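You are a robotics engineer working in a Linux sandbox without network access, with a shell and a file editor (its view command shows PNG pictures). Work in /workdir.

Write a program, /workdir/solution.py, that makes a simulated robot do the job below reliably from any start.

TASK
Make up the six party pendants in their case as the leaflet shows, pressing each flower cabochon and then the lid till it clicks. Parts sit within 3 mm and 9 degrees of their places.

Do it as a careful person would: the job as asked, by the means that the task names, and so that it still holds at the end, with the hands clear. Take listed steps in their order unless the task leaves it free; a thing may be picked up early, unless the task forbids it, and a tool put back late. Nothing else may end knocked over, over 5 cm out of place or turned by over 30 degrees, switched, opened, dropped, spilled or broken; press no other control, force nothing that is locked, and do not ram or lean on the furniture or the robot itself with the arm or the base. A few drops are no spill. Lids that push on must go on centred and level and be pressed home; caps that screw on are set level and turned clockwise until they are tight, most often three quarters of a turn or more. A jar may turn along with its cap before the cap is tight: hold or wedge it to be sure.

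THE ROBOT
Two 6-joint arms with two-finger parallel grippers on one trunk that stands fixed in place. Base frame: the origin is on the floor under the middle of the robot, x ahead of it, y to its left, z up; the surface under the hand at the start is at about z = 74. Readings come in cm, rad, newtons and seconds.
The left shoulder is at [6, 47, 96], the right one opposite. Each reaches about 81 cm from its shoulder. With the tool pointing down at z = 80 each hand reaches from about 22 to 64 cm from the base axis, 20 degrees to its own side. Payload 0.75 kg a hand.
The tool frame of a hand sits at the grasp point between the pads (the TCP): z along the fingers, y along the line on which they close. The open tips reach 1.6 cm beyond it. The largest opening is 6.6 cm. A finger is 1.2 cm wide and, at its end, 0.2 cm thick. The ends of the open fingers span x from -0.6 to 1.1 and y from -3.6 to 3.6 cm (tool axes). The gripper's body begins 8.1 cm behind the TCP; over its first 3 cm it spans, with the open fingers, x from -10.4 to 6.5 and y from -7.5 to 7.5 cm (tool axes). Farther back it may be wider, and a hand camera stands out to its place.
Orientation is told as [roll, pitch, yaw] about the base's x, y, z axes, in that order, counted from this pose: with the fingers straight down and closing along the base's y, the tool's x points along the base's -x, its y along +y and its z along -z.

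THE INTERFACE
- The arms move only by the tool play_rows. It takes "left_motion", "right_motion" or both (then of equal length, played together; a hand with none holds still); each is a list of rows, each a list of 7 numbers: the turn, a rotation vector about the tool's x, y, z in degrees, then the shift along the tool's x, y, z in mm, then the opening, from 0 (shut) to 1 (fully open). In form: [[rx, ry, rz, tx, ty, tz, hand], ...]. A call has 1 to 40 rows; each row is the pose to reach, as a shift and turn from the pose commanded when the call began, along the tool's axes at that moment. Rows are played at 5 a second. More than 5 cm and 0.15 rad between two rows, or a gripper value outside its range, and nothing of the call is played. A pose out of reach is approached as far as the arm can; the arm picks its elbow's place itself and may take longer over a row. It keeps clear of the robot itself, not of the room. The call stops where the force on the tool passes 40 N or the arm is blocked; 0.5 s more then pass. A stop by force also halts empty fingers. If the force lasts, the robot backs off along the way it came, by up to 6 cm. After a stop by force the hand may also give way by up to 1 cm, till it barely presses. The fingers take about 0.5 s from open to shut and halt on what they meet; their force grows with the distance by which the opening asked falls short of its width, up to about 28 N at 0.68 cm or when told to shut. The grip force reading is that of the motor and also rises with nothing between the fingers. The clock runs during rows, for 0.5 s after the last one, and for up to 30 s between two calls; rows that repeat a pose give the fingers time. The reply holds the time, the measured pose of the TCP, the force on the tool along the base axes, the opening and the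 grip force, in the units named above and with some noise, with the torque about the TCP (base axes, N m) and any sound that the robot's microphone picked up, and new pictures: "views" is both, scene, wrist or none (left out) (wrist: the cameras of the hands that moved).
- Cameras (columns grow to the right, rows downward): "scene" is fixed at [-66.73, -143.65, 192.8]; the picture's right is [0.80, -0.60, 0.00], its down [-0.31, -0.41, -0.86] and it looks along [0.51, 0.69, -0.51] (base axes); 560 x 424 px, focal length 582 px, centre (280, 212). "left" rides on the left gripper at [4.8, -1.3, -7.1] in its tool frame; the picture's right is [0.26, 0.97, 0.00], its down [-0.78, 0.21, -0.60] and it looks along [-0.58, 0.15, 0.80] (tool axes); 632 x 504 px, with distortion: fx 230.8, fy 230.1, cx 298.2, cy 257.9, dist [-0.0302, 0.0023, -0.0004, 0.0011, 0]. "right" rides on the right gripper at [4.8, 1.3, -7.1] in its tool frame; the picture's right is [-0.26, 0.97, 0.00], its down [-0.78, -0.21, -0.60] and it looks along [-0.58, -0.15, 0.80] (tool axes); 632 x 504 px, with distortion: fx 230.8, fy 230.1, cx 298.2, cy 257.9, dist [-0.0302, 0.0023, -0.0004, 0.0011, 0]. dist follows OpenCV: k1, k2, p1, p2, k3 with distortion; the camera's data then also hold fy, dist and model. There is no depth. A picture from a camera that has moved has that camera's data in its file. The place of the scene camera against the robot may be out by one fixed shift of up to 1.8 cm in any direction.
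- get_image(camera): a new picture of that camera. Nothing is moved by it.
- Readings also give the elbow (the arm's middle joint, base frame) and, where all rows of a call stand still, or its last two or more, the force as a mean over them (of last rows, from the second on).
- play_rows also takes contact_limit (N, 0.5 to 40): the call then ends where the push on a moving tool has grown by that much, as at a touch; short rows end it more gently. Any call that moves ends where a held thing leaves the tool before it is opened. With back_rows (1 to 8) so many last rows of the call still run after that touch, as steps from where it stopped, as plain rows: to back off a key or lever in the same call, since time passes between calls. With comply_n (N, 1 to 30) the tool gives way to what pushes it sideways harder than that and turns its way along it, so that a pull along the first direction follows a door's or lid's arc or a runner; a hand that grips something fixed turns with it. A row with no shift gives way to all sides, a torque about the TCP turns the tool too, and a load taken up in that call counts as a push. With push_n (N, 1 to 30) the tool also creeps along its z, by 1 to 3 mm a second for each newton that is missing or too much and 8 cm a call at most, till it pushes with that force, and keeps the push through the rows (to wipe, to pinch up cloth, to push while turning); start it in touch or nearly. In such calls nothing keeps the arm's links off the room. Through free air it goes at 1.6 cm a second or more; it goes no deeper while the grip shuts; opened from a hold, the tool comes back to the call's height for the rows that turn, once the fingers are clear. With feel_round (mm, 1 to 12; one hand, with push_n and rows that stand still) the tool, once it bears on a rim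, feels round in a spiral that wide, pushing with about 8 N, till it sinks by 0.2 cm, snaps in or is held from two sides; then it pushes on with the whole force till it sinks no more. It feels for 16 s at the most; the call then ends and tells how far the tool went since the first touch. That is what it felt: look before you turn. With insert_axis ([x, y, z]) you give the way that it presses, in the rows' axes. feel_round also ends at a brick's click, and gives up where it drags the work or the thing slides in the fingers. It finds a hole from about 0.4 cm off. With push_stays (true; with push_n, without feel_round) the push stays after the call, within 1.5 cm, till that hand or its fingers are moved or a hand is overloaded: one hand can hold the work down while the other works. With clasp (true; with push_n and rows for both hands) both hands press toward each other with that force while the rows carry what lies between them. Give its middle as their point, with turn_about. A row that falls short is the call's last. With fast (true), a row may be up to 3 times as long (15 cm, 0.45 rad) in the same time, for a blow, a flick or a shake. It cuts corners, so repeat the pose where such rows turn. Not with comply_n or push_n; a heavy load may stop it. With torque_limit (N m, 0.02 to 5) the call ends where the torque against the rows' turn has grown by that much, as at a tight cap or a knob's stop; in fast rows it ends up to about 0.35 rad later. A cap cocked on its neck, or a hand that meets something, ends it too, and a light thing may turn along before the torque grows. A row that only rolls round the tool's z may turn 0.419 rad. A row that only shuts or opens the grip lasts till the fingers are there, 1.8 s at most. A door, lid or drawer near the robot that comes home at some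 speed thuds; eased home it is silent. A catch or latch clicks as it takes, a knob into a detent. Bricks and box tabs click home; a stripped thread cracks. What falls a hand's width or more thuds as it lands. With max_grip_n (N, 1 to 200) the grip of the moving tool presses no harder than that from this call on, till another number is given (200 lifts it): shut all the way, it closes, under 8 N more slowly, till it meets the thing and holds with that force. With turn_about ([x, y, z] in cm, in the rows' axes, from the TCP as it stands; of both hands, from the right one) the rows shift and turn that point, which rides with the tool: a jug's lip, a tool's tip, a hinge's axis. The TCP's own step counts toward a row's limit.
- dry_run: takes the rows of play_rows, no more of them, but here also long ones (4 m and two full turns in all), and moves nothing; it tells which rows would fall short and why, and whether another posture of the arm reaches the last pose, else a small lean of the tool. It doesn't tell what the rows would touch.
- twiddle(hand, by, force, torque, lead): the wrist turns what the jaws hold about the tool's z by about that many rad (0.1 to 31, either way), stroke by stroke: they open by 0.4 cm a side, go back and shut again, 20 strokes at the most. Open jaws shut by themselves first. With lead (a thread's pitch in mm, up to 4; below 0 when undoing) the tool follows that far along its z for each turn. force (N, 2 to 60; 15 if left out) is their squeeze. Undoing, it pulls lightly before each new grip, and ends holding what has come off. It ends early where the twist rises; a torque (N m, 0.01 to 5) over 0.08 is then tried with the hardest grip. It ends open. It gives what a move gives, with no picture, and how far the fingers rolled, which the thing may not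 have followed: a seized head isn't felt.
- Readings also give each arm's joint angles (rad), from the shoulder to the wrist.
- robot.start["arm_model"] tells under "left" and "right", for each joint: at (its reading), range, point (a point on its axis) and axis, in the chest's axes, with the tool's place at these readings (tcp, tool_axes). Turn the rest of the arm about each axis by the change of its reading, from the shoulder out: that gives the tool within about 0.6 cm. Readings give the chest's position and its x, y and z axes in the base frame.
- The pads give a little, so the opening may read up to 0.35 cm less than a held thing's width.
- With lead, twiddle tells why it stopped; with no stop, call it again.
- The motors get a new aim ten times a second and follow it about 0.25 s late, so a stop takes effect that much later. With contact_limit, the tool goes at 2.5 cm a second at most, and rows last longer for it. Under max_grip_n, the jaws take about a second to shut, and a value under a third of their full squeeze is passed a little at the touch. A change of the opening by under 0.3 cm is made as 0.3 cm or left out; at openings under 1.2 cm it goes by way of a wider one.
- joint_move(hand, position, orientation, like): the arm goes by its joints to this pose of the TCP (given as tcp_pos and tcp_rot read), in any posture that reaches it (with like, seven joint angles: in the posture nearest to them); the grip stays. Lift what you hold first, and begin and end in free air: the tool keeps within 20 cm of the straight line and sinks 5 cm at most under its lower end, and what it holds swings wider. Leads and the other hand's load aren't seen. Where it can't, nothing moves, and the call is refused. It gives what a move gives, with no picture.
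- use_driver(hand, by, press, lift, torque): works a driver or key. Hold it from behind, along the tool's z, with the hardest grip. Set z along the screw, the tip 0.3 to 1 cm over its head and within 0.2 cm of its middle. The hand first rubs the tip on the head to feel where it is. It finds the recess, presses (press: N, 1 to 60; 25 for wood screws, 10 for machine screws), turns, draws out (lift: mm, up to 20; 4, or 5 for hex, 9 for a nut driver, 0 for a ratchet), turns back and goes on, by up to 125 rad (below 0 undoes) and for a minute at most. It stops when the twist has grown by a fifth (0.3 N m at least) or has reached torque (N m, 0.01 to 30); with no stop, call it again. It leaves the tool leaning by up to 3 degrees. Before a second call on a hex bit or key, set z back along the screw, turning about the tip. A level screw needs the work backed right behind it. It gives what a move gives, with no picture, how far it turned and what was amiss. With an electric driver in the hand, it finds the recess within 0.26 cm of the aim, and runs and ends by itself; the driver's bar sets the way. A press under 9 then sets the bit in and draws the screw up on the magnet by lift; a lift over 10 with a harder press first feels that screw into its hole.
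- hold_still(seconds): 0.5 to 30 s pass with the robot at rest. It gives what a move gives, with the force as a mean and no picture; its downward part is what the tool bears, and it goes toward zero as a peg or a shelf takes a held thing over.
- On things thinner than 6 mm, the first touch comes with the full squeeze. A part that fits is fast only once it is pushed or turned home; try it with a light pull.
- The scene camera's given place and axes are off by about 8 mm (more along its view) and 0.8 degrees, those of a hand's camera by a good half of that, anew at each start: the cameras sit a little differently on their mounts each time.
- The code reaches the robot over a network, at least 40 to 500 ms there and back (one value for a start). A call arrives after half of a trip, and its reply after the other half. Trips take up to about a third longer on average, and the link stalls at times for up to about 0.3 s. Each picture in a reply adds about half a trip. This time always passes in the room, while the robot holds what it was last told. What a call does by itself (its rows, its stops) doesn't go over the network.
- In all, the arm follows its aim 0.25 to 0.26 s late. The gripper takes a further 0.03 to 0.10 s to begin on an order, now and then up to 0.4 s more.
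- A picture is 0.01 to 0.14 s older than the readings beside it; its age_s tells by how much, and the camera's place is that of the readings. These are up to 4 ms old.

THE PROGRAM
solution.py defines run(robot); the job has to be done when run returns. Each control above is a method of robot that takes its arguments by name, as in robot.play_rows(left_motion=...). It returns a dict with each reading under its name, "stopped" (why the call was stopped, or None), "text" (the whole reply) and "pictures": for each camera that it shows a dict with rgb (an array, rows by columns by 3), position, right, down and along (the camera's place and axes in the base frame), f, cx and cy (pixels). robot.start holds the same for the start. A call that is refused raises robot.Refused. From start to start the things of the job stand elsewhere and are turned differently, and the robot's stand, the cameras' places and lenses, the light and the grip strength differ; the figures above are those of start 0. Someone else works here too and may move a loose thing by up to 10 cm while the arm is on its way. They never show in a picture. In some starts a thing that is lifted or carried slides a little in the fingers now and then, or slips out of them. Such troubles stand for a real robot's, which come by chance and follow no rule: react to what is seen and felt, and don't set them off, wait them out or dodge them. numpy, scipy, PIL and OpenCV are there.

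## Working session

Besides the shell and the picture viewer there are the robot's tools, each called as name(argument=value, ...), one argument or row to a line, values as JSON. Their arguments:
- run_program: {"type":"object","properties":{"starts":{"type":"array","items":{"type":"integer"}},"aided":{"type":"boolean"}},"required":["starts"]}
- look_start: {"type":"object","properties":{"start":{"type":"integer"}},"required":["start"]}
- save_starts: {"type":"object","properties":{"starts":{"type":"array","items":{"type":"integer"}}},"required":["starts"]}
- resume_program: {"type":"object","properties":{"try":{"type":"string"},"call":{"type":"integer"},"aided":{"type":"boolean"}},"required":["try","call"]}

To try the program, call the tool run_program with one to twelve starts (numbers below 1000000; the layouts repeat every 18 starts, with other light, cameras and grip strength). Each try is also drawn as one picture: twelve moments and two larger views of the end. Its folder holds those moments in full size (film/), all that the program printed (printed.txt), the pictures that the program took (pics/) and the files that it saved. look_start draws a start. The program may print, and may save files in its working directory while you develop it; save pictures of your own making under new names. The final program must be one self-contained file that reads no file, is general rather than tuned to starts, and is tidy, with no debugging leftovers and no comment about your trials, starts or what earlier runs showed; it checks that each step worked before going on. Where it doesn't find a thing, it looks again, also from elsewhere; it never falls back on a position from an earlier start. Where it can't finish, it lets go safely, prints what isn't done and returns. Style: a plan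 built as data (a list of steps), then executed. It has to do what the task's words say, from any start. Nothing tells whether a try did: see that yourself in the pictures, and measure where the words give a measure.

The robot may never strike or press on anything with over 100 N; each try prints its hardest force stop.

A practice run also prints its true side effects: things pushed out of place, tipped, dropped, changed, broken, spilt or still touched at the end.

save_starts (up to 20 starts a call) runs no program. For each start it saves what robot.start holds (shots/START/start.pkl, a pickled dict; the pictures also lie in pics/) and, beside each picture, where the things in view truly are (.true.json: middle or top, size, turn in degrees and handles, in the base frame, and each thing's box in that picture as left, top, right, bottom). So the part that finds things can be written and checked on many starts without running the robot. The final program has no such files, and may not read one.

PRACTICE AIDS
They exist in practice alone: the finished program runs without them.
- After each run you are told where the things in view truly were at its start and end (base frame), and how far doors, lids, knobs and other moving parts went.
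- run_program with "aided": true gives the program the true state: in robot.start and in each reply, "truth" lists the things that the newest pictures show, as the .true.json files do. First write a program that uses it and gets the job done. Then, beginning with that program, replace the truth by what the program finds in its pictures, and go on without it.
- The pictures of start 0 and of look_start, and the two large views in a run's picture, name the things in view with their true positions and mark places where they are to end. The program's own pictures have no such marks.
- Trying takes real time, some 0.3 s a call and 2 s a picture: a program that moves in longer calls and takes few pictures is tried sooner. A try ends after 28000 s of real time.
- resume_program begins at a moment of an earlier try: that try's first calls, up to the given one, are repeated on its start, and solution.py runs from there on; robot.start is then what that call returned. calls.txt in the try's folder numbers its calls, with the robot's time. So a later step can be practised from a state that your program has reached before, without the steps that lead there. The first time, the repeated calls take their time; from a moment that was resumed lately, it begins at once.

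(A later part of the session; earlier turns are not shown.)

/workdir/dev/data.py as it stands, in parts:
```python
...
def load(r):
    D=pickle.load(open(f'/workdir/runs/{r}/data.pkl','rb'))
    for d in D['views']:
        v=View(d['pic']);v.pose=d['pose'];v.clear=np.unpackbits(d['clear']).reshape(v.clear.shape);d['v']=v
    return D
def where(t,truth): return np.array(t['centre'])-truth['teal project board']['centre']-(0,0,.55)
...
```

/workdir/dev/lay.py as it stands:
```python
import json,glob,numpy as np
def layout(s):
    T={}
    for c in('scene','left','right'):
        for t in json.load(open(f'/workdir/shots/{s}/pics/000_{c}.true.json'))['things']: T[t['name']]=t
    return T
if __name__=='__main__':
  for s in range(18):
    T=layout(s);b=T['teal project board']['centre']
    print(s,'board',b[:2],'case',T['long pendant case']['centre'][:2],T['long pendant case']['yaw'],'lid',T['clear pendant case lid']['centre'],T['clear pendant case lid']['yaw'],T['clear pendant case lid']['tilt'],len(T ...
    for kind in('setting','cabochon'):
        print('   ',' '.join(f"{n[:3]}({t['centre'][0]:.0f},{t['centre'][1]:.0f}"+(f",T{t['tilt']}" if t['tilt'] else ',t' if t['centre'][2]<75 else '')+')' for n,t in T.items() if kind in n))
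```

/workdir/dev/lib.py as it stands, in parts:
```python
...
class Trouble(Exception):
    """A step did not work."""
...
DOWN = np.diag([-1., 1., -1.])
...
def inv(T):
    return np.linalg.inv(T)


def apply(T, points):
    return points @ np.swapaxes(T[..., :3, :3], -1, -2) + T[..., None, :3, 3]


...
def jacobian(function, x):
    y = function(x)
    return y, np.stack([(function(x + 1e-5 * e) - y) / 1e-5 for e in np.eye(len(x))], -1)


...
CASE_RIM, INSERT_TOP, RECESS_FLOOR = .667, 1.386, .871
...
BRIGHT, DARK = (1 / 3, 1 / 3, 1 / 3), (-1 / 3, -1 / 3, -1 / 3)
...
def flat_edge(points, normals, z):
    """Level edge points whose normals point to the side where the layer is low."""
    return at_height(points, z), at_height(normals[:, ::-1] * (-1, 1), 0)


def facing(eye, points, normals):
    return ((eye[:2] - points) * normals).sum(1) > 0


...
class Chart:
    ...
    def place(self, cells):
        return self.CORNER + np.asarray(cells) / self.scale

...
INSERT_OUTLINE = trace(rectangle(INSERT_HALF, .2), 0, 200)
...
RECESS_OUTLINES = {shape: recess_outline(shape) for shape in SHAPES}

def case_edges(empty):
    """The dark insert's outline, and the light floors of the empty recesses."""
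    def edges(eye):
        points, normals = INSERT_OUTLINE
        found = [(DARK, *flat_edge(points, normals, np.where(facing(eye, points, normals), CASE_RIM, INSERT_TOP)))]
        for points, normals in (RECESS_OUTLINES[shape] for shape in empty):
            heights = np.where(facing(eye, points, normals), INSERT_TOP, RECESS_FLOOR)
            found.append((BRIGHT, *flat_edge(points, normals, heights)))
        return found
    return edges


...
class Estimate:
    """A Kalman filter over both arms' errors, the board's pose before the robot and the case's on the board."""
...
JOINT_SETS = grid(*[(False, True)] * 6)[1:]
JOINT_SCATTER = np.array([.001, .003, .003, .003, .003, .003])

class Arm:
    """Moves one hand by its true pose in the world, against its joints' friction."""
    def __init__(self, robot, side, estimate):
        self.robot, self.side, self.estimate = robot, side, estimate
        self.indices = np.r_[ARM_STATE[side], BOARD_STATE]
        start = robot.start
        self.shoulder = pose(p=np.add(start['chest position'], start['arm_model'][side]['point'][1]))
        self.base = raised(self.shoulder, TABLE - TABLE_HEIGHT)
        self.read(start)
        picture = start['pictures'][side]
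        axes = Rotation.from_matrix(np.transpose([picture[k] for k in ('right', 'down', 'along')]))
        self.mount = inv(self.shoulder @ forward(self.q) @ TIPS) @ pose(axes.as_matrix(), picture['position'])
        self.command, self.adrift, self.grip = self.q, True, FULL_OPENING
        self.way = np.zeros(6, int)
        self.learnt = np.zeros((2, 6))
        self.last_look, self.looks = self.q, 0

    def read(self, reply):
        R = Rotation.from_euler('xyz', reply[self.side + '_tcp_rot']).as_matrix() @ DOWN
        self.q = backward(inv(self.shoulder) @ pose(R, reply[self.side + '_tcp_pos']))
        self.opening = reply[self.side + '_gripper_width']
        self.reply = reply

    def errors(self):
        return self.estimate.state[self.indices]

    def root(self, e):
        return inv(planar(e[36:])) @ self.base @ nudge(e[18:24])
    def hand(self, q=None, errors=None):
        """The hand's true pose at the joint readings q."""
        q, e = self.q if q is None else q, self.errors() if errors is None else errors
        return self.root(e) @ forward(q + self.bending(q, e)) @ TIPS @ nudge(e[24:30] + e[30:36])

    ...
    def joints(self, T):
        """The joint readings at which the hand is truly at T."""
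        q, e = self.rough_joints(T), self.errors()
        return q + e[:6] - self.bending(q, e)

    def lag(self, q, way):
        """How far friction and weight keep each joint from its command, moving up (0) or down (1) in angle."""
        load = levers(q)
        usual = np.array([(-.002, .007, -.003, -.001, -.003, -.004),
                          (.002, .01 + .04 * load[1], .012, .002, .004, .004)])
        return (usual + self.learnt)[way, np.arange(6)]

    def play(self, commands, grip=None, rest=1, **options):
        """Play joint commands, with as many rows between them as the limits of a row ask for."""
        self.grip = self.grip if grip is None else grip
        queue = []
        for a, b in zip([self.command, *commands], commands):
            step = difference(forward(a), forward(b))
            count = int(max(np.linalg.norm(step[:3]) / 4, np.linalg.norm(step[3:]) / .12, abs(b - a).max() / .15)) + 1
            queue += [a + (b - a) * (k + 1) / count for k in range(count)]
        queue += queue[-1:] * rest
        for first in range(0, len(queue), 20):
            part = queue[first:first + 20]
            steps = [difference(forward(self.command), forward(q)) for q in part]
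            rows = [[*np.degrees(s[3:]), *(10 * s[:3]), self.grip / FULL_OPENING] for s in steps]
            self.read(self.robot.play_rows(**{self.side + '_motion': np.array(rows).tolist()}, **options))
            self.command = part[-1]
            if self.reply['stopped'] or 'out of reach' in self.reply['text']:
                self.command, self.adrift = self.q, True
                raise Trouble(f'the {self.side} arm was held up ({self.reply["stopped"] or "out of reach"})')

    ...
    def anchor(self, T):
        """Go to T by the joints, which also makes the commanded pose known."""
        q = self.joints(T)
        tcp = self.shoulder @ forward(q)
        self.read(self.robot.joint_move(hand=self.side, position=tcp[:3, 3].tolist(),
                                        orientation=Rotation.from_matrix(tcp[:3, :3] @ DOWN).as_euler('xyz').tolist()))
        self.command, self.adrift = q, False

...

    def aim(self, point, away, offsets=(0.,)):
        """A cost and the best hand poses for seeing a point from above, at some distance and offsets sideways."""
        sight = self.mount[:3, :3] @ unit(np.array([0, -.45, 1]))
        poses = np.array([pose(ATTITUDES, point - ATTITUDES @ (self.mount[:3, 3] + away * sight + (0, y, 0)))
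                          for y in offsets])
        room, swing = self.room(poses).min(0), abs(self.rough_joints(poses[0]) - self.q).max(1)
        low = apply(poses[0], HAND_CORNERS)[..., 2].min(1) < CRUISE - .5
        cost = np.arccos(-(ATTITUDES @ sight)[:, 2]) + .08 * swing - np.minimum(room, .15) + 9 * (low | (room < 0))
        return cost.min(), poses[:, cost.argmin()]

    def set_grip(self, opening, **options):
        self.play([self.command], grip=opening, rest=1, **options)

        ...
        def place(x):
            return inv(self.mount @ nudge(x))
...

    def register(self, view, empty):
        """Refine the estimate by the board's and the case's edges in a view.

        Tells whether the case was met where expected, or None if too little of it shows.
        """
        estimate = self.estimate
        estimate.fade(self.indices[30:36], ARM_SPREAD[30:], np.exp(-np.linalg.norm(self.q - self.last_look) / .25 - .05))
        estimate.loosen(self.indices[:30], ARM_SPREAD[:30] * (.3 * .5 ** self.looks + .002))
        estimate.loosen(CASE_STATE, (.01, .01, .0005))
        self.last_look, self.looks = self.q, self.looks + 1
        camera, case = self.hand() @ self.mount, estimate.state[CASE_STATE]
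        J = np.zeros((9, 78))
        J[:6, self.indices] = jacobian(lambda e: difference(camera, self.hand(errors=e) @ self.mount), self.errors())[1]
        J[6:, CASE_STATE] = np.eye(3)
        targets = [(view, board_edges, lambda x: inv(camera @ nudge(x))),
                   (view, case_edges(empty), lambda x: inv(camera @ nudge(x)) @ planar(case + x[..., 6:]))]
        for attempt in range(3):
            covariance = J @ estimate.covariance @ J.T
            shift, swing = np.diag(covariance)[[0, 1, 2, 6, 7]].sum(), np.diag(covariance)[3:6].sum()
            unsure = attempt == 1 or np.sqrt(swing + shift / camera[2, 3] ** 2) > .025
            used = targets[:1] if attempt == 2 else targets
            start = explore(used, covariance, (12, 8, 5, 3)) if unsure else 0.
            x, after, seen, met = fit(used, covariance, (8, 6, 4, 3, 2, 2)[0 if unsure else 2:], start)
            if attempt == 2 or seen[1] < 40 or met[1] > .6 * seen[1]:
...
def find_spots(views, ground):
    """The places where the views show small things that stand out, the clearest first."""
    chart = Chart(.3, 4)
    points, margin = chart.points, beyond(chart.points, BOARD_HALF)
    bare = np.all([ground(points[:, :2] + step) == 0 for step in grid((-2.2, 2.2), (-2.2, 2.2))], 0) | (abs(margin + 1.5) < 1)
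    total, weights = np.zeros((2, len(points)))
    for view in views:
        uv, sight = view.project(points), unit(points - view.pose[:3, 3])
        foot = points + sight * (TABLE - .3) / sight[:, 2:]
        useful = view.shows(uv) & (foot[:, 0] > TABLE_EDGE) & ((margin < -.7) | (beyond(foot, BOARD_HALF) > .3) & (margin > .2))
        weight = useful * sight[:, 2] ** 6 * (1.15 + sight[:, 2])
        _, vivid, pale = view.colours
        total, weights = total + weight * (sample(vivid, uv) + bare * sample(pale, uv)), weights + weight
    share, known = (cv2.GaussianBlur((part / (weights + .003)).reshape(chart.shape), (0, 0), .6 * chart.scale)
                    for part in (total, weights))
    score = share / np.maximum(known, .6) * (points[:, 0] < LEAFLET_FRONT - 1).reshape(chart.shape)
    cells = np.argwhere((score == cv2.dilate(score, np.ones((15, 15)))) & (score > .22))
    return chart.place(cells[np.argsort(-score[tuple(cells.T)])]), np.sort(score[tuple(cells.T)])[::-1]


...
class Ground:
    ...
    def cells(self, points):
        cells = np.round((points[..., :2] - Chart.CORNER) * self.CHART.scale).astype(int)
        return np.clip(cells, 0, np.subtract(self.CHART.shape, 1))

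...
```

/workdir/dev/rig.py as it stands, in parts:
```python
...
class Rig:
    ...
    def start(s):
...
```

```bash
cd /workdir; cat dev/rig.py; cat dev/p2.py dev/data.py; cat solution.py; cd dev; python3 lay.py
```

```text
import sys,pickle
sys.path.insert(0,'/workdir/dev')
from lib import *
np.set_printoptions(precision=3,suppress=True,linewidth=170)
LOG=[];VIEWS=[]
_follow=Arm.follow
def follow(s,path,moving=None,**k):
    q0=s.q;c0=s.command;r=_follow(s,path,moving,**k)
    LOG.append(dict(side=s.side,q0=q0,c0=c0,goal=path[-1],n=len(path),moving=moving,q=s.q,c=s.command,way=s.way.copy(),learnt=s.learnt.copy(),stopped=s.reply['stopped']));return r
Arm.follow=follow
def down(x,y,z,yaw=0,pitch=0): return pose(turn(2,yaw)@DOWN@turn(1,pitch),(x,y,z))
class Rig:
    def __init__(s,robot):
        s.robot=robot;s.est=Estimate();s.arms={k:Arm(robot,k,s.est) for k in('left','right')};s.empty=list(SHAPES);s.out=open('out.txt','w')
        s.truth={t['name']:t for t in robot.start.get('truth',[])}
    def p(s,*a): print(*a,file=s.out,flush=True)
    def look(s,a,tag=''):
        h=a.hand();a.play([a.command],rest=0,views='wrist');r=a.reply;s.crept=a.hand()[:3,3]-h[:3,3];v=a.view(r['pictures'][a.side]);v.met=a.register(v,s.empty)
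        s.truth.update({t['name']:t for t in r.get('truth',[])})
        VIEWS.append(dict(tag=tag,side=a.side,pic=r['pictures'][a.side],pose=v.pose,hand=a.hand(),opening=a.opening,mount=a.mount,case=s.est.case,info=a.info));return v
    def park(s,a):
        sg=1 if a.side=='left' else -1
        a.travel(inv(s.est.board)@down(32,42*sg,22,-.2*sg))
    def start(s):
        for a in s.arms.values():
            sg=1 if a.side=='left' else -1
            a.anchor(down(-14,38*sg,24));s1=(a.picture(),a.opening);a.set_grip(2.5);s.p('mount',a.find_mount([s1,(a.picture(),a.opening)]));a.set_grip(6.6)
        for a in s.arms.values():
            sg=1 if a.side=='left' else -1
            a.travel(inv(s.est.board)@down(42,14*sg,24,0,.3))
            if sg==1:
                pic=a.picture();s.est.state[BOARD_STATE]+=spot([a.view(pic)],board_edges,0,1.,np.arange(-.6,.61,.05));s.est.state[CASE_STATE]=spot([a.view(pic)],case_edges(SHAPES),1.2,.4,np.arange(-1.5,1.51,.05))
            s.look(a,'cal')
            for x,y,z,yaw,pitch in[(2,20,14,-.9,0),(-4,10,7,0,.3),(-2,12,9,-1.6,0),(3,16,7,1.2,0),(0,24,9,-2.4,-.2)]:
                T=down(x,y*sg,z,yaw*sg,pitch)
                if joint_room(a.joints(T))<0: s.p('skip',T[:3,3]);continue
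                a.travel(T);h=a.hand();s.look(a,'cal');s.p(a.info,a.hand()[:3,3]-h[:3,3])
            s.park(a)
    def guess(s,part):
        t=[t for n,t in s.truth.items() if n.startswith(part.name.split()[0])][0];b=s.truth['teal project board']
        yaw=np.radians(t['yaw']+90);c=np.array(t['centre'][:2])-b['centre'][:2]-isinstance(part,Setting)*.3*directions(yaw)
        return flat(*c,yaw,t['foot_top_z'][0]-75.1)
    def tr(s,part): return [(t['centre'],t['yaw'],t['tilt']) for n,t in s.truth.items() if n.startswith(part.name.split()[0].replace("lid","clear"))]
    def dump(s): pickle.dump(dict(log=LOG,views=VIEWS,start=s.robot.start),open('log.pkl','wb'))
    def choose(s,a,part,goal,pitches=(0,.15,-.15,.3,-.3,.45,-.45,.6,-.6)):
        best=None
        for ang in np.r_[part.grips,part.grips+np.pi]:
            for pt in pitches:
                G,w=part.grasp(ang,pt);A=part.pose@G
                if joint_room(a.rough_joints(raised(A,np.zeros(1)[0])))<.03:continue
                for k in range(part.symmetry):
                    B=goal@flat(0,0,k*2*np.pi/part.symmetry);room=min(joint_room(a.rough_joints(A)),joint_room(a.rough_joints(B@G)))
                    c=abs(pt)-.3*min(room,.3)
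                    if room>.03 and(best is None or c<best[0]):best=c,G,w,B,pt
        return best
    def pick(s,a,part,G,w):
        FL=[.15,.15,.02,.005,.005,.05]
        a.travel(raised(part.pose@G,3.5),grip=min(6.6,w+1.4));v=s.look(a,'hover');T,m=measure(part,part.pose,[v],FL);s.p(part.name,'hover',difference(part.pose,T),m);part.pose=T
        a.glide(raised(T@G,.4));n=len(LOG);s.p('down',a.hand()[:3,3]-raised(T@G,.4)[:3,3]);ok=a.settle(T,inv(G),np.array([.2,.15,.12,.05,.05,.05]));s.p('settle',ok,len(LOG)-n,a.hand()[:3,3]-(T@G)[:3,3])
        v=s.look(a,'at');T,m=measure(part,part.pose,[v],FL);s.p('at',difference(part.pose,T),m,difference(T@G,a.hand()));part.pose=T
        h=a.hand();a.set_grip(0);s.p('closed',a.opening,w,a.reply[a.side+'_finger_force'],a.hand()[:3,3]-h[:3,3])
        v=s.look(a,'closed');T,m=measure(part,part.pose,[v],[.15,.15,.05,.03,.03,.06]);s.p('closed',difference(part.pose,T),m,difference(T@G,a.hand()));held=inv(a.hand())@T
        a.glide(raised(a.hand(),3.5));return s.inhand(a,part,held,'lifted')
    def inhand(s,a,part,held,tag):
        v=s.look(a,tag);T,m=measure(part,a.hand()@held,[v],[.1,.1,.05,.05,.05,.05]);s.p(tag,difference(a.hand()@held,T),m,a.opening,a.info);return inv(a.hand())@T
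    def put(s,a,part,held,goal,gap,w,tol=.04):
        a.travel(raised(goal()@inv(held),gap+1.5));held=s.inhand(a,part,held,'over')
        a.glide(raised(goal()@inv(held),gap+.4));held=s.inhand(a,part,held,'near');n=len(LOG)
        want=raised(goal(),gap);ok=a.settle(want@inv(held),tol,.07,tries=30);s.p('settle',ok,len(LOG)-n,difference(want,a.hand()@held))
        held=s.inhand(a,part,held,'settled');s.p('crept',s.crept,'before release',difference(goal(),a.hand()@held))
        h=a.hand();a.set_grip(w+.8);s.p('open',a.hand()[:3,3]-h[:3,3],a.reply['text'].count('ound'))
        a.glide(raised(a.hand(),3));v=s.look(a,'released');T,m=measure(part,goal(),[v],[.1,.1,.15,.1,.1,.05]);s.p('released',difference(goal(),T),m,s.tr(part));part.pose=T
    def press(s,a,part,force,pitch_opts=(0,.15,-.15,.3,-.3,.45,-.45)):
        best=None
        for yaw in np.arange(0,6.28,.26):
            for pt in pitch_opts:
                T=down(*part.pose[:2,3],part.pose[2,3]+1.1+.417*abs(np.sin(pt)),yaw,pt);room=joint_room(a.rough_joints(T));c=abs(pt)-.3*min(room,.3)
                if room>.03 and(best is None or c<best[0]):best=c,T,pt
        T=best[1];a.travel(raised(T,1.5),grip=0);a.glide(raised(T,.4));a.settle(raised(T,.3),np.eye(4),np.array([.15,.15,.2,.1,.1,.1]));s.look(a,'prepress');s.p('press pitch',best[2])
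        K=np.array([43,265,227,10.4,37,10.4])*100;q0=a.joints(T);J=jacobian(lambda q:a.hand(q)[:3,3],q0)[1];way=(J[2]>0).astype(int);side=np.zeros(3)
        for f in force:
            c=a.joints(pose(p=side)@T)-np.where(np.arange(6)==1,a.lag(q0,way),0)-J[2]*f/K
            a.play([c],rest=2);t=a.reply['text'].split('\n');d=a.hand()[:3,3]-T[:3,3];side[:2]-=.7*d[:2]
            s.p(f,d,side[:2],a.reply[a.side+'_force'],a.reply['stopped'],[l for l in t[1:] if not l.startswith(('left','right','chest'))],{k:a.reply[k] for k in set(a.reply)-set(s.robot.start) if 'left' not in k and 'right' not in k})
            if a.reply['stopped']: break
        a.play([a.joints(raised(a.hand(),3))]);a.anchor(raised(T,4));a.set_grip(5)
        v=s.look(a,'pressed');T,m=measure(part,part.pose,[v],[.1,.1,.15,.1,.1,.05]);s.p('pressed',difference(part.pose,T),m,s.tr(part));part.pose=T
from data import *
import time
parts=[k(s) for k in(Setting,Cabochon) for s in SHAPES]
ground=lambda p:np.where(beyond(p,BOARD_HALF)<0,0,TABLE)
def nm(p): return p.name.replace(' setting',' pendant setting').replace(' cabochon',' flower cabochon')
def truepose(t,truth):
    return where(t,truth),(t['yaw']+90)
if __name__=='__main__':
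  for r in RUNS:
    D=load(r);V=D['views'];t0=time.time()
    sv=[d for d in V if d['tag']=='survey'];T=sv[-1]['truth']
    sp,sc=find_spots([d['v'] for d in sv],lambda p:np.where((beyond(p-(3.5,0),CASE_HALF)<0)|(beyond(p-where(T['clear pendant case lid'],T)[:2],CASE_HALF+.5)<0),1,ground(p)));P=np.array([where(t,T)[:2] for n,t in T.items() if 'setting' in n or 'caboch' in n])
    dd=np.linalg.norm(sp[:,None]-P,axis=2);print(r,'%.1fs'%(time.time()-t0),'true',sc[dd.min(1)<1.5],'err',dd.min(0).max().round(1),'false',[(p,round(float(s),2)) for p,s in zip(sp[dd.min(1)>=1.5],sc[dd.min(1)>=1.5])])
    for part in parts:
        ds=[d for d in V if d['tag']==nm(part)];t=ds[-1]['truth'][nm(part)];p,yaw=truepose(t,D['truth']);t0=time.time()
        f=recognise(parts,p[:2]+(.5,-.4),ground,[d['v'] for d in ds])
        if not f: print('  ',part.name,'none');continue
        sco,q,T=f[0];per=360/len(q.turns);o=[x for x in f if x[1] is not q];same=[x for x in f[1:] if x[1] is q]
        ye=(np.degrees(np.arctan2(T[1,0],T[0,0]))-yaw+per/2)%per-per/2
        if q is not part or (o and o[0][0]>sco-.25) or abs(ye)>10 or abs(t['tilt']-np.degrees(tilt_of(T)))>4 or sco<1.35 or t['tilt']: print('  ','ok ' if q is part else 'BAD',part.name[:9].ljust(9),'%.2f'%sco,'next',o[0][1].name[:8]+' %.2f'%o[0][0] if o else '','tilt',t['tilt'],'%.0f'%np.degrees(tilt_of(T)),'yaw %.0f'%ye,T[:3,2] if t['tilt']==90 else '',['%.2f %.0f'%(x[0],np.degrees(tilt_of(x[2]))) for x in same],'%.1fs'%(time.time()-t0))
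import sys,pickle,importlib
sys.path.insert(0,'/workdir/dev')
from lib import *
from mont import mont
np.set_printoptions(precision=2,suppress=True,linewidth=170)
RUNS=['015_start10','015_start11','015_start15','015_start32','015_start26']
def load(r):
    D=pickle.load(open(f'/workdir/runs/{r}/data.pkl','rb'))
    for d in D['views']:
        v=View(d['pic']);v.pose=d['pose'];v.clear=np.unpackbits(d['clear']).reshape(v.clear.shape);d['v']=v
    return D
def where(t,truth): return np.array(t['centre'])-truth['teal project board']['centre']-(0,0,.55)
def crop(v,p,h=50,k=1):
    u,w=v.project(p[None])[0].astype(int);im=cv2.copyMakeBorder(np.clip(v.rgb,0,255).astype(np.uint8),200,200,200,200,0)
    return im[w+200-h:w+200+h,u+200-h:u+200+h,::-1].copy()
def overlay(v,part,T,h=42,k=3):
    c=v.project(apply(T,np.array([[0,0,.4]])))[0].astype(int)
    im=cv2.copyMakeBorder(np.clip(v.rgb*1.2,0,255).astype(np.uint8),200,200,200,200,0)[c[1]+200-h:c[1]+200+h,c[0]+200-h:c[0]+200+h,::-1]
    im=cv2.resize(im,None,fx=k,fy=k,interpolation=cv2.INTER_CUBIC);S=inv(v.pose)@T
    for mix,p,t in part.edges(inv(S)[:3,3]):
        if not len(p): continue
        uv,n=v.across(S,p,t);off,st=find_steps(v.layer(mix),uv,n,2)
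        for u,o,s,sh in zip(uv,off,st,v.shows(uv)):
            cv2.circle(im,tuple(np.round((u-c+h+.5)*k-.5).astype(int)),1,(255,0,0) if not sh else (0,255,0) if abs(o)<.7 and s>3 else (0,0,255),-1)
    return im
import sys,pickle
sys.path.insert(0,'/workdir/dev')
from lib import *
from lay import layout
np.set_printoptions(precision=3,suppress=True,linewidth=170)
def run(robot):
  S=Scene(robot);out=open('out.txt','w');D=[];truth={t['name']:t for t in robot.start['truth']}
  look=S.look
  def lk(a,tag='cal'):
    v=look(a);truth.update({t['name']:t for t in a.reply.get('truth',[])})
    D.append(dict(tag=tag,side=a.side,pic=a.reply['pictures'][a.side],pose=v.pose,clear=np.packbits(v.clear),truth=dict(truth),case=S.estimate.case,board=S.estimate.board));print(tag,a.side,v.met,a.info,a.hand()[:3,3],file=out,flush=True);return v
  S.look=lk
  try:
    S.calibrate();rng=np.random.default_rng(0)
    for a in S.arms:
      for x,y in SURVEY:
        c,T=a.aim(np.array([x,y*SIDES[a.side],0]),27);print(c,file=out);a.travel(T[0],grip=6.6);lk(a,'survey')
      a.travel(S.rest_pose(a))
    b=np.array(truth['teal project board']['centre'])+(0,0,.55)
    for a in S.arms:
      for n,t in list(truth.items()):
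        if 'setting' in n or 'cabochon' in n:
          p=t['centre']-b+rng.normal(size=3)*(.5,.5,0);p[2]=0
          best=min(S.arms,key=lambda a:a.aim(p,14.5,(-3,3))[0]-.002*p[1]*SIDES[a.side]*10)
          if best is a:
            c,T=a.aim(p,14.5,(-3,3));print(c,file=out);a.travel(T[0]);lk(a,n);a.travel(T[1]);lk(a,n)
      a.travel(S.rest_pose(a))
  finally: pickle.dump(dict(views=D,truth=truth),open('data.pkl','wb'))
0 board [43.5, 4.0] case [47.0, 4.0] -90.0 lid [36.0, 4.0, 76.2] -90.0 0 15
    rou(54,37) squ(56,12) tea(27,32,t) hex(54,26) ova(28,18,T25) tri(47,30)
    red(37,-28) yel(44,-26) blu(59,-12,T41) pin(57,-23) pur(32,-30) gre(30,4)
1 board [43.5, 4.0] case [47.0, 4.0] -90.0 lid [36.0, 4.0, 76.2] -90.0 0 16
    rou(34,29) squ(29,37) tea(29,12) hex(59,6,T32) ova(59,19,T38) tri(46,27)
    red(49,-25) yel(31,-29) blu(27,-17,t) pin(55,-7) pur(35,-19) gre(27,-3,t)
2 board [43.5, 4.0] case [47.0, 4.0] -90.0 lid [36.0, 4.0, 76.2] -90.0 0 15
    rou(52,36) squ(29,12) tea(57,16) hex(55,7) ova(52,27) tri(57,39,T25)
    red(30,-26) yel(32,-19) blu(57,-10) pin(53,-3) pur(46,-30) gre(58,-16)
3 board [43.5, 4.0] case [47.0, 4.0] -90.0 lid [36.0, 4.0, 76.2] -90.0 0 15
    rou(59,15,T28) squ(37,38) tea(59,28,T28) hex(29,22) ova(28,16) tri(49,30)
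    red(38,-35,t) yel(52,-30) blu(57,-7) pin(57,-15) pur(49,-20) gre(55,7)
4 board [43.5, 4.0] case [47.0, 4.0] -90.0 lid [36.0, 4.0, 76.2] -90.0 0 15
    rou(56,14) squ(33,25) tea(29,17) hex(45,36) ova(26,6,t) tri(52,34)
    red(32,-30) yel(31,-34,t) blu(29,-19) pin(55,-15) pur(45,-31,T36) gre(59,-25,T42)
5 board [48.5, 9.0] case [52.0, 9.0] -90.0 lid [41.0, 9.0, 76.2] -90.0 0 15
    rou(34,19) squ(34,40) tea(63,2) hex(34,9) ova(61,8) tri(62,19)
    red(57,-29,t) yel(35,-26,T42) blu(63,-23) pin(55,-13) pur(43,-22) gre(61,-8)
6 board [43.5, 4.0] case [47.0, 4.0] -90.0 lid [36.0, 4.0, 76.2] -90.0 0 15
    rou(29,19) squ(57,10) tea(29,-4) hex(49,32) ova(32,30) tri(56,19)
    red(47,-20) yel(41,-31,T32) blu(58,-6) pin(28,-10,T40) pur(46,-30) gre(53,-5)
7 board [48.5, 4.0] case [52.0, 4.0] -90.0 lid [41.0, 4.0, 76.2] -90.0 0 15
    rou(53,36) squ(35,34) tea(60,18) hex(32,24,T25) ova(45,25) tri(61,27)
    red(46,-33,t) yel(54,-35,t) blu(34,-16) pin(60,-31,T25) pur(37,-35,t) gre(63,7)
8 board [43.5, 4.0] case [47.0, 4.0] -90.0 lid [37.4, -3.7, 76.2] -94.0 0 16
    rou(59,39,T22) squ(56,16) tea(48,30) hex(56,23) ova(29,40,t) tri(49,36)
    red(37,-34,t) yel(48,-29) blu(53,2) pin(53,8) pur(37,-27) gre(58,-24)
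9 board [43.5, 9.0] case [47.0, 9.0] -90.0 lid [36.0, 9.0, 76.2] -90.0 0 15
    rou(48,41) squ(29,25) tea(37,31) hex(56,16) ova(28,37,T33) tri(56,25)
    red(45,-30,t) yel(53,-30,t) blu(58,-1) pin(58,-24) pur(35,-17) gre(28,4,T34)
10 board [48.5, 9.0] case [52.0, 9.0] -90.0 lid [41.0, 9.0, 76.2] -90.0 0 15
    rou(48,42) squ(34,30) tea(62,17) hex(61,29) ova(40,36) tri(53,32)
    red(37,-29,t) yel(36,-16) blu(51,-12) pin(33,12,T43) pur(51,-29,t) gre(65,-9,T34)
11 board [43.5, 4.0] case [47.0, 4.0] -90.0 lid [36.0, 4.0, 76.2] -90.0 0 15
    rou(55,21) squ(59,30,T32) tea(36,39,T21) hex(51,34) ova(28,2,T27) tri(60,17,T21)
    red(53,-35,t) yel(33,-25) blu(58,-24) pin(55,-17) pur(37,-27) gre(26,-16,t)
12 board [43.5, 4.0] case [47.0, 4.0] -90.0 lid [36.0, 4.0, 76.2] -90.0 0 15
    rou(52,37) squ(57,12) tea(44,40,t) hex(57,4) ova(40,30) tri(28,26,T24)
    red(38,-35,t) yel(30,-29) blu(33,-19) pin(53,-12) pur(47,-34,t) gre(57,-25)
13 board [43.5, 4.0] case [47.0, 4.0] -90.0 lid [36.0, 4.0, 76.2] -90.0 0 15
    rou(58,29) squ(44,39,T28) tea(60,21,T25) hex(47,27) ova(39,32) tri(29,36)
    red(36,-30) yel(44,-29) blu(47,-19) pin(54,6) pur(32,-24) gre(59,-20)
14 board [43.5, 4.0] case [47.0, 4.0] -90.0 lid [36.0, 4.0, 76.2] -90.0 0 14
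    rou(52,33) squ(27,12,T18) hex(42,39,T27) ova(32,30) tri(30,39,T31)
    red(52,-34,t) yel(52,-19) blu(53,13) pin(58,-18) pur(39,-27) gre(27,-28,T90)
15 board [43.5, 4.0] case [47.0, 4.0] -90.0 lid [36.0, 4.0, 76.2] -90.0 0 15
    rou(46,37) squ(38,35) tea(53,26) hex(56,9) ova(60,26,T23) tri(34,27)
    red(38,-34,t) yel(51,-34,t) blu(56,0) pin(28,-11,T53) pur(31,-19) gre(56,-8)
16 board [53.5, 4.0] case [57.0, 4.0] -90.0 lid [46.0, 4.0, 76.2] -90.0 0 14
    rou(38,18,T27) squ(65,20) tea(39,24) ova(46,33) tri(69,31,T45)
    red(59,-28) yel(40,-32,t) blu(60,-18) pin(39,-12) pur(50,-35,t) gre(70,-21,T28)
17 board [43.5, 4.0] case [47.0, 4.0] -90.0 lid [36.0, 4.0, 76.2] -90.0 0 15
    rou(54,34) squ(55,14) tea(38,34) hex(29,6) ova(27,32,T23) tri(58,24)
    red(38,-26) yel(43,-22) blu(57,9) pin(56,-10) pur(32,-32,t) gre(59,-23,T46)
```

View /workdir/start0/pics/000_scene.png

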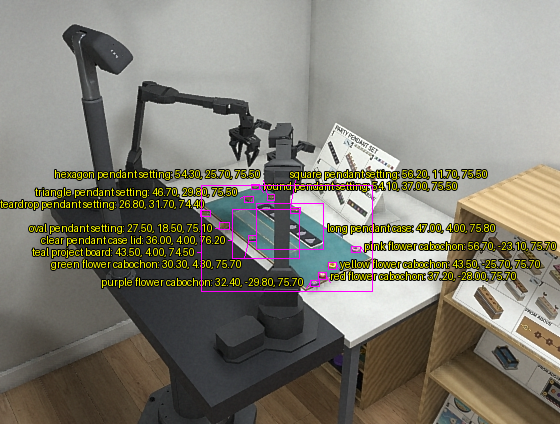

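```bash
cd /workdir; ls runs; ls runs/013*; cat runs/013*/solution.py 2>/dev/null | head -60; cat runs/013*/out.txt | tail -40; cat dev/mont.py dev/o.sh
```

```text
002_start1
003_start1
004_start0
004_start2
005_start2
005_start6
006_start6
007_start6
008_start2
009_start2
010_start2
011_start2
012_start2
013_start2
014_start14
014_start16
015_start10
015_start11
015_start15
015_start26
015_start32
015_start4
calls.txt
film
film.png
log.pkl
out.txt
pics
printed.txt
solution.py
import sys
sys.path.insert(0,'/workdir/dev')
from rig import *
def run(robot):
  r=Rig(robot)
  try:
    r.start();L,R=r.arms['left'],r.arms['right'];a=L
    p=Lid();a.travel(down(0,10,24,0,.2));v=r.look(a,'survey');x=spot([v],p.edges,2.26,.25,np.arange(-1.5,1.51,.03));r.p(x)
    p.pose,m=measure(p,planar(x),[v],[.4,.4,.02,.002,.002,.04]);r.p(p.pose[:3,3],m)
    goal=raised(r.est.case,CASE_RIM)
    G,w=p.grasp(0,0);best=None
    for ang in(0,np.pi):
      for pt in(0,.15,-.15,.3,-.3,.45,-.45):
        G,w=p.grasp(ang,pt);G=flat(0,1)@G
        if min(joint_room(a.rough_joints(T@G)) for T in(p.pose,goal))>.02 and(best is None or abs(pt)<best[0]):best=abs(pt),G,ang,pt
    G=best[1];r.p(best)
    held=r.pick(a,p,G,w)
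    a.travel(raised(goal,2.5)@inv(held));
    E=None
    for yaw in np.arange(0,6.28,.26):
      T=goal@down(0,-19,7,yaw,.3)
      if joint_room(R.joints(T))>0: r.p('aid',yaw,joint_room(R.joints(T)))
    R.travel(goal@down(-2,-20,9,0,.4))
    for gap,tol in((2.5,.3),(1.2,.12),(.9,.06),(.9,.06)):
      goal=raised(r.est.case,CASE_RIM);n=len(LOG)
      ok=a.settle(raised(goal,gap),held,np.array([tol,tol,.12,.008,.03,tol/14]),25);r.p('settle',ok,len(LOG)-n,difference(goal,a.hand()@held))
      vs=[r.look(a,'lidL'),r.look(R,'lidR')];goal=raised(r.est.case,CASE_RIM)
      T,m=measure(p,a.hand()@held,vs,[.1,.3,.1,.02,.03,.02]);held=inv(a.hand())@T;r.p('seen',difference(goal,T),m,a.info,R.info,r.tr(p))
    a.set_grip(6.6);r.p(a.reply.get('heard'));a.glide(raised(a.hand(),5))
    vs=[r.look(a,'relL'),r.look(R,'relR')];goal=raised(r.est.case,CASE_RIM)
    T,m=measure(p,goal,vs,[.2,.2,.4,.03,.05,.02]);r.p('released',difference(goal,T),m,r.tr(p));r.park(R)
    p.pose=raised(T,2.26-1.1)
    r.press(a,p,range(0,30,3));r.p('lid',r.tr(p));r.park(a)
  finally: r.dump()
aid 1.82 0.31425884926961045
aid 2.08 0.4140692099076576
aid 2.34 0.4780096750338614
aid 2.6 0.5368776142615187
aid 2.8600000000000003 0.5884292421888077
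aid 3.12 0.548751232670956
aid 3.38 0.45418630326311105
aid 3.64 0.08767693234653029
aid 4.16 0.29770407851313463
aid 4.42 0.5180085293148498
aid 4.68 0.6042306977993296
aid 4.94 0.555706807764192
aid 5.2 0.49906686870588446
aid 5.46 0.43655125528621386
aid 5.720000000000001 0.3571681318997607
aid 5.98 0.22821148381922618
aid 6.24 0.10273197613088214
settle True 3 [ 0.069 -0.141  2.49   0.     0.001  0.002]
seen [ 0.031 -0.32   2.398  0.001  0.013  0.002] [0.934 0.989] (np.False_, 0, array([ 87, 350]), array([ 81, 316])) (np.True_, 2, array([75]), array([64])) [([47.1, 3.7, 79.3], -90.0, 0)]
settle True 3 [ 0.    -0.085  1.136 -0.001  0.01   0.   ]
seen [ 0.04  -0.111  1.213 -0.001  0.013  0.   ] [0.924 0.989] (np.True_, 0, array([ 66, 342]), array([ 61, 300])) (np.True_, 2, array([75]), array([64])) [([47.1, 3.9, 78.1], -90.0, 1)]
settle True 13 [-0.03   0.026  0.95   0.002  0.017  0.001]
seen [ 0.009 -0.034  1.01   0.001 -0.01   0.004] [0.934 0.989] (np.True_, 0, array([ 63, 337]), array([ 59, 295])) (np.False_, 0, array([ 76, 143]), array([65, 87])) [([47.0, 4.0, 77.9], -90.0, 0)]
settle True 7 [-0.008  0.003  0.951 -0.    -0.01  -0.002]
seen [-0.02   0.013  0.945 -0.007 -0.004 -0.004] [0.905 1.   ] (np.False_, 0, array([ 61, 332]), array([ 56, 279])) (np.False_, 0, array([ 75, 144]), array([ 64, 132])) [([47.0, 4.0, 77.8], -90.0, 1)]
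None
released [ 0.003  0.025  0.064  0.004 -0.011 -0.003] [0.879 0.98 ] [([47.0, 4.0, 76.9], -90.0, 0)]
press pitch 0.15
0 [ 0.171 -0.019  0.115] [-0.119  0.014] [4.4, -5.3, 5.2] None [] {}
3 [ 0.116  0.053 -0.107] [-0.201 -0.024] [11.7, -11.8, 8.9] None [] {}
6 [ 0.076  0.113 -0.088] [-0.254 -0.103] [-3.0, 3.2, 9.1] None [] {}
9 [ 0.054  0.116 -0.089] [-0.292 -0.184] [9.6, -9.5, 12.4] None [] {}
12 [ 0.045  0.12  -0.09 ] [-0.323 -0.268] [15.0, -14.5, 14.2] None [] {}
15 [ 0.03   0.144 -0.112] [-0.344 -0.369] [15.9, -17.1, 17.1] None [] {}
18 [-0.049  0.181 -0.129] [-0.31  -0.496] [-6.7, 7.3, 17.4] None [] {}
21 [-0.056  0.191 -0.132] [-0.271 -0.629] [3.3, -3.0, 19.3] None [] {}
24 [-0.081  0.21  -0.217] [-0.214 -0.777] [-1.8, 3.7, 22.4] None ['heard: snap'] {'heard': 'snap'}
27 [-0.099  0.23  -0.22 ] [-0.144 -0.938] [-11.7, 11.4, 23.9] None [] {}
pressed [ 0.122 -0.068 -0.932 -0.013 -0.118  0.006] [0.599] [([46.8, 4.2, 76.8], -90.0, 0)]
lid [([46.8, 4.2, 76.8], -90.0, 0)]
import sys,cv2,numpy as np
def mont(ims,out,cols=3,scale=1.0,labels=None):
    ims=[cv2.resize(i,None,fx=scale,fy=scale,interpolation=cv2.INTER_CUBIC if scale>1 else cv2.INTER_AREA) if scale!=1 else i.copy() for i in ims]
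    h=max(i.shape[0] for i in ims); w=max(i.shape[1] for i in ims)
    rows=(len(ims)+cols-1)//cols
    M=np.zeros((rows*h,cols*w,3),np.uint8)
    for k,i in enumerate(ims):
        if labels: cv2.putText(i,str(labels[k]),(3,14),0,0.45,(0,0,255),1)
        M[k//cols*h:k//cols*h+i.shape[0],k%cols*w:k%cols*w+i.shape[1]]=i
    cv2.imwrite(out,M)
if __name__=='__main__':
    mont([cv2.imread(f) for f in sys.argv[4:]],sys.argv[1],int(sys.argv[2]),float(sys.argv[3]),[f.split('/')[-1] for f in sys.argv[4:]])
#!/bin/bash
cd /workdir; d=${1:-$(ls runs | tail -1)}; tail -n +13 runs/$d/out.txt | sed 's/array//g; s/np.False_/F/g;s/np.True_/T/g' | grep -v "hover\|^at \|^over\|^near\|^down\|^closed\|^lifted\|^settled"
```

```bash
cd /workdir; python3 - <<'E'
import re
p='src/d_arm.py';s=open(p).read()
s=s.replace("""        self.last_look, self.looks = self.q, 0

    def read(self, reply):
""","""        self.last_look, self.looks = self.q, 0
        self.load, self.held, self.clicks = None, np.eye(4), 0

    def call(self, control, **arguments):
        try:
            self.read(getattr(self.robot, control)(**arguments))
        except self.robot.Refused as refusal:
            raise Trouble(f'the {self.side} arm refused a move ({refusal})') from None
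        self.clicks += any(sound in str(self.reply.get('heard')) for sound in ('snap', 'click'))

    def read(self, reply):
""")
s=s.replace("self.read(self.robot.play_rows(**{self.side + '_motion': np.array(rows).tolist()}, **options))","self.call('play_rows', **{self.side + '_motion': np.array(rows).tolist()}, **options)")
s=s.replace("""        self.read(self.robot.joint_move(hand=self.side, position=tcp[:3, 3].tolist(),
                                        orientation=Rotation.from_matrix(tcp[:3, :3] @ DOWN).as_euler('xyz').tolist()))
""","""        self.call('joint_move', hand=self.side, position=tcp[:3, 3].tolist(), like=np.insert(q, 2, 0).tolist(),
                  orientation=Rotation.from_matrix(tcp[:3, :3] @ DOWN).as_euler('xyz').tolist())
""")
s=s.replace("offsets=(0.,)):","offsets=((0, 0),)):").replace("""away * sight + (0, y, 0)))
                          for y in offsets])""","""away * sight + (x, y, 0)))
                          for x, y in offsets])""")
s=s.replace("def register(self, view, empty):","def register(self, view, case_edges):").replace("(view, case_edges(empty), lambda","(view, case_edges, lambda")
s=s.replace("""    def set_grip(self""","""    def push(self, T, force):
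        \"\"\"Bear down at T with about that many newtons, by bending the soft joints.\"\"\"
        q = self.joints(T)
        rise = jacobian(lambda q: self.hand(q)[2:3, 3], q)[1][0]
        sag = self.lag(q, (rise > 0).astype(int)) * (np.arange(6) == 1)
        self.play([q - sag - rise * force / STIFFNESS], rest=2)

    def set_grip(self""")
s=s.replace("JOINT_SCATTER = np","STIFFNESS = np.array([4300, 26500, 22700, 1040, 3700, 1040])\nJOINT_SCATTER = np")
open(p,'w').write(s)

p='src/c_vision.py';s=open(p).read()
i=s.index('def case_edges')
s=s[:i]+'''def case_edges(empty, contents=()):
    """The dark insert's outline, the light floors of the empty recesses, and the parts in the others."""
    def edges(eye):
        points, normals = INSERT_OUTLINE
        found = [(DARK, *flat_edge(points, normals, np.where(facing(eye, points, normals), CASE_RIM, INSERT_TOP)))]
        for points, normals in (RECESS_OUTLINES[shape] for shape in empty):
            heights = np.where(facing(eye, points, normals), INSERT_TOP, RECESS_FLOOR)
            found.append((BRIGHT, *flat_edge(points, normals, heights)))
        for part in contents:
            found += [(mix, apply(part.seat, points), tangents @ part.seat[:3, :3].T)
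                      for mix, points, tangents in part.edges(apply(inv(part.seat), eye[None])[0])]
        return found
    return edges


'''
open(p,'w').write(s)

p='src/e_parts.py';s=open(p).read()
s=s.replace("return chart.place(cells[np.argsort(-score[tuple(cells.T)])]), np.sort(score[tuple(cells.T)])[::-1]","return chart.place(cells[np.argsort(-score[tuple(cells.T)])])")
s=s.rstrip()+'\n\n\n'
open(p,'w').write(s)
E
grep -n "pressed\|released\|settle \|before release" runs/012*/out.txt | cut -c1-190 | tail -30; python3 - <<'E'
import pickle,sys
sys.path.insert(0,'/workdir/dev')
from lib import *
class R: start=pickle.load(open('/workdir/shots/0/start.pkl','rb'))
a=Arm(R,'left',Estimate());print(a.q,R.start['left_joint angles']);print(R.start.keys())
E
```

```text
21:settle True 10 [ 0.009  0.098 -0.016]
28:settle False 28 [-1.444  1.729 -0.272 -0.011 -0.024  0.002]
30:crept [0. 0. 0.] before release [-1.545  1.659  0.625 -0.002 -0.035  0.001]
32:released [-0.073  0.001 -0.597 -0.008 -0.04  -0.   ] [0.438] [([45.5, 5.6, 77.3], -91.0, 13)]
40:pressed [ 0.314  0.013 -0.442 -0.102 -0.013 -0.012] [0.656] [([42.7, 6.5, 76.9], -94.0, 14)]
[-7.35493911e-01  2.38797810e-01  1.45469547e+00 -8.89300395e-06
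  1.46155290e+00 -7.33447881e-01] [0.735, 0.239, 0.0, 1.454, 0.002, 1.463, 0.733]
dict_keys(['stopped', 'text', 't', 'left_tcp_pos', 'left_tcp_rot', 'left_force', 'left_torque', 'left_gripper_width', 'left_finger_force', 'left_joint angles', 'left_elbow', 'right_tcp_pos', 'right_tcp_rot', 'right_force', 'right_torque', 'right_gripper_width', 'right_finger_force', 'right_joint angles', 'right_elbow', 'chest position', 'chest axes', 'pictures', 'arm_model'])
```

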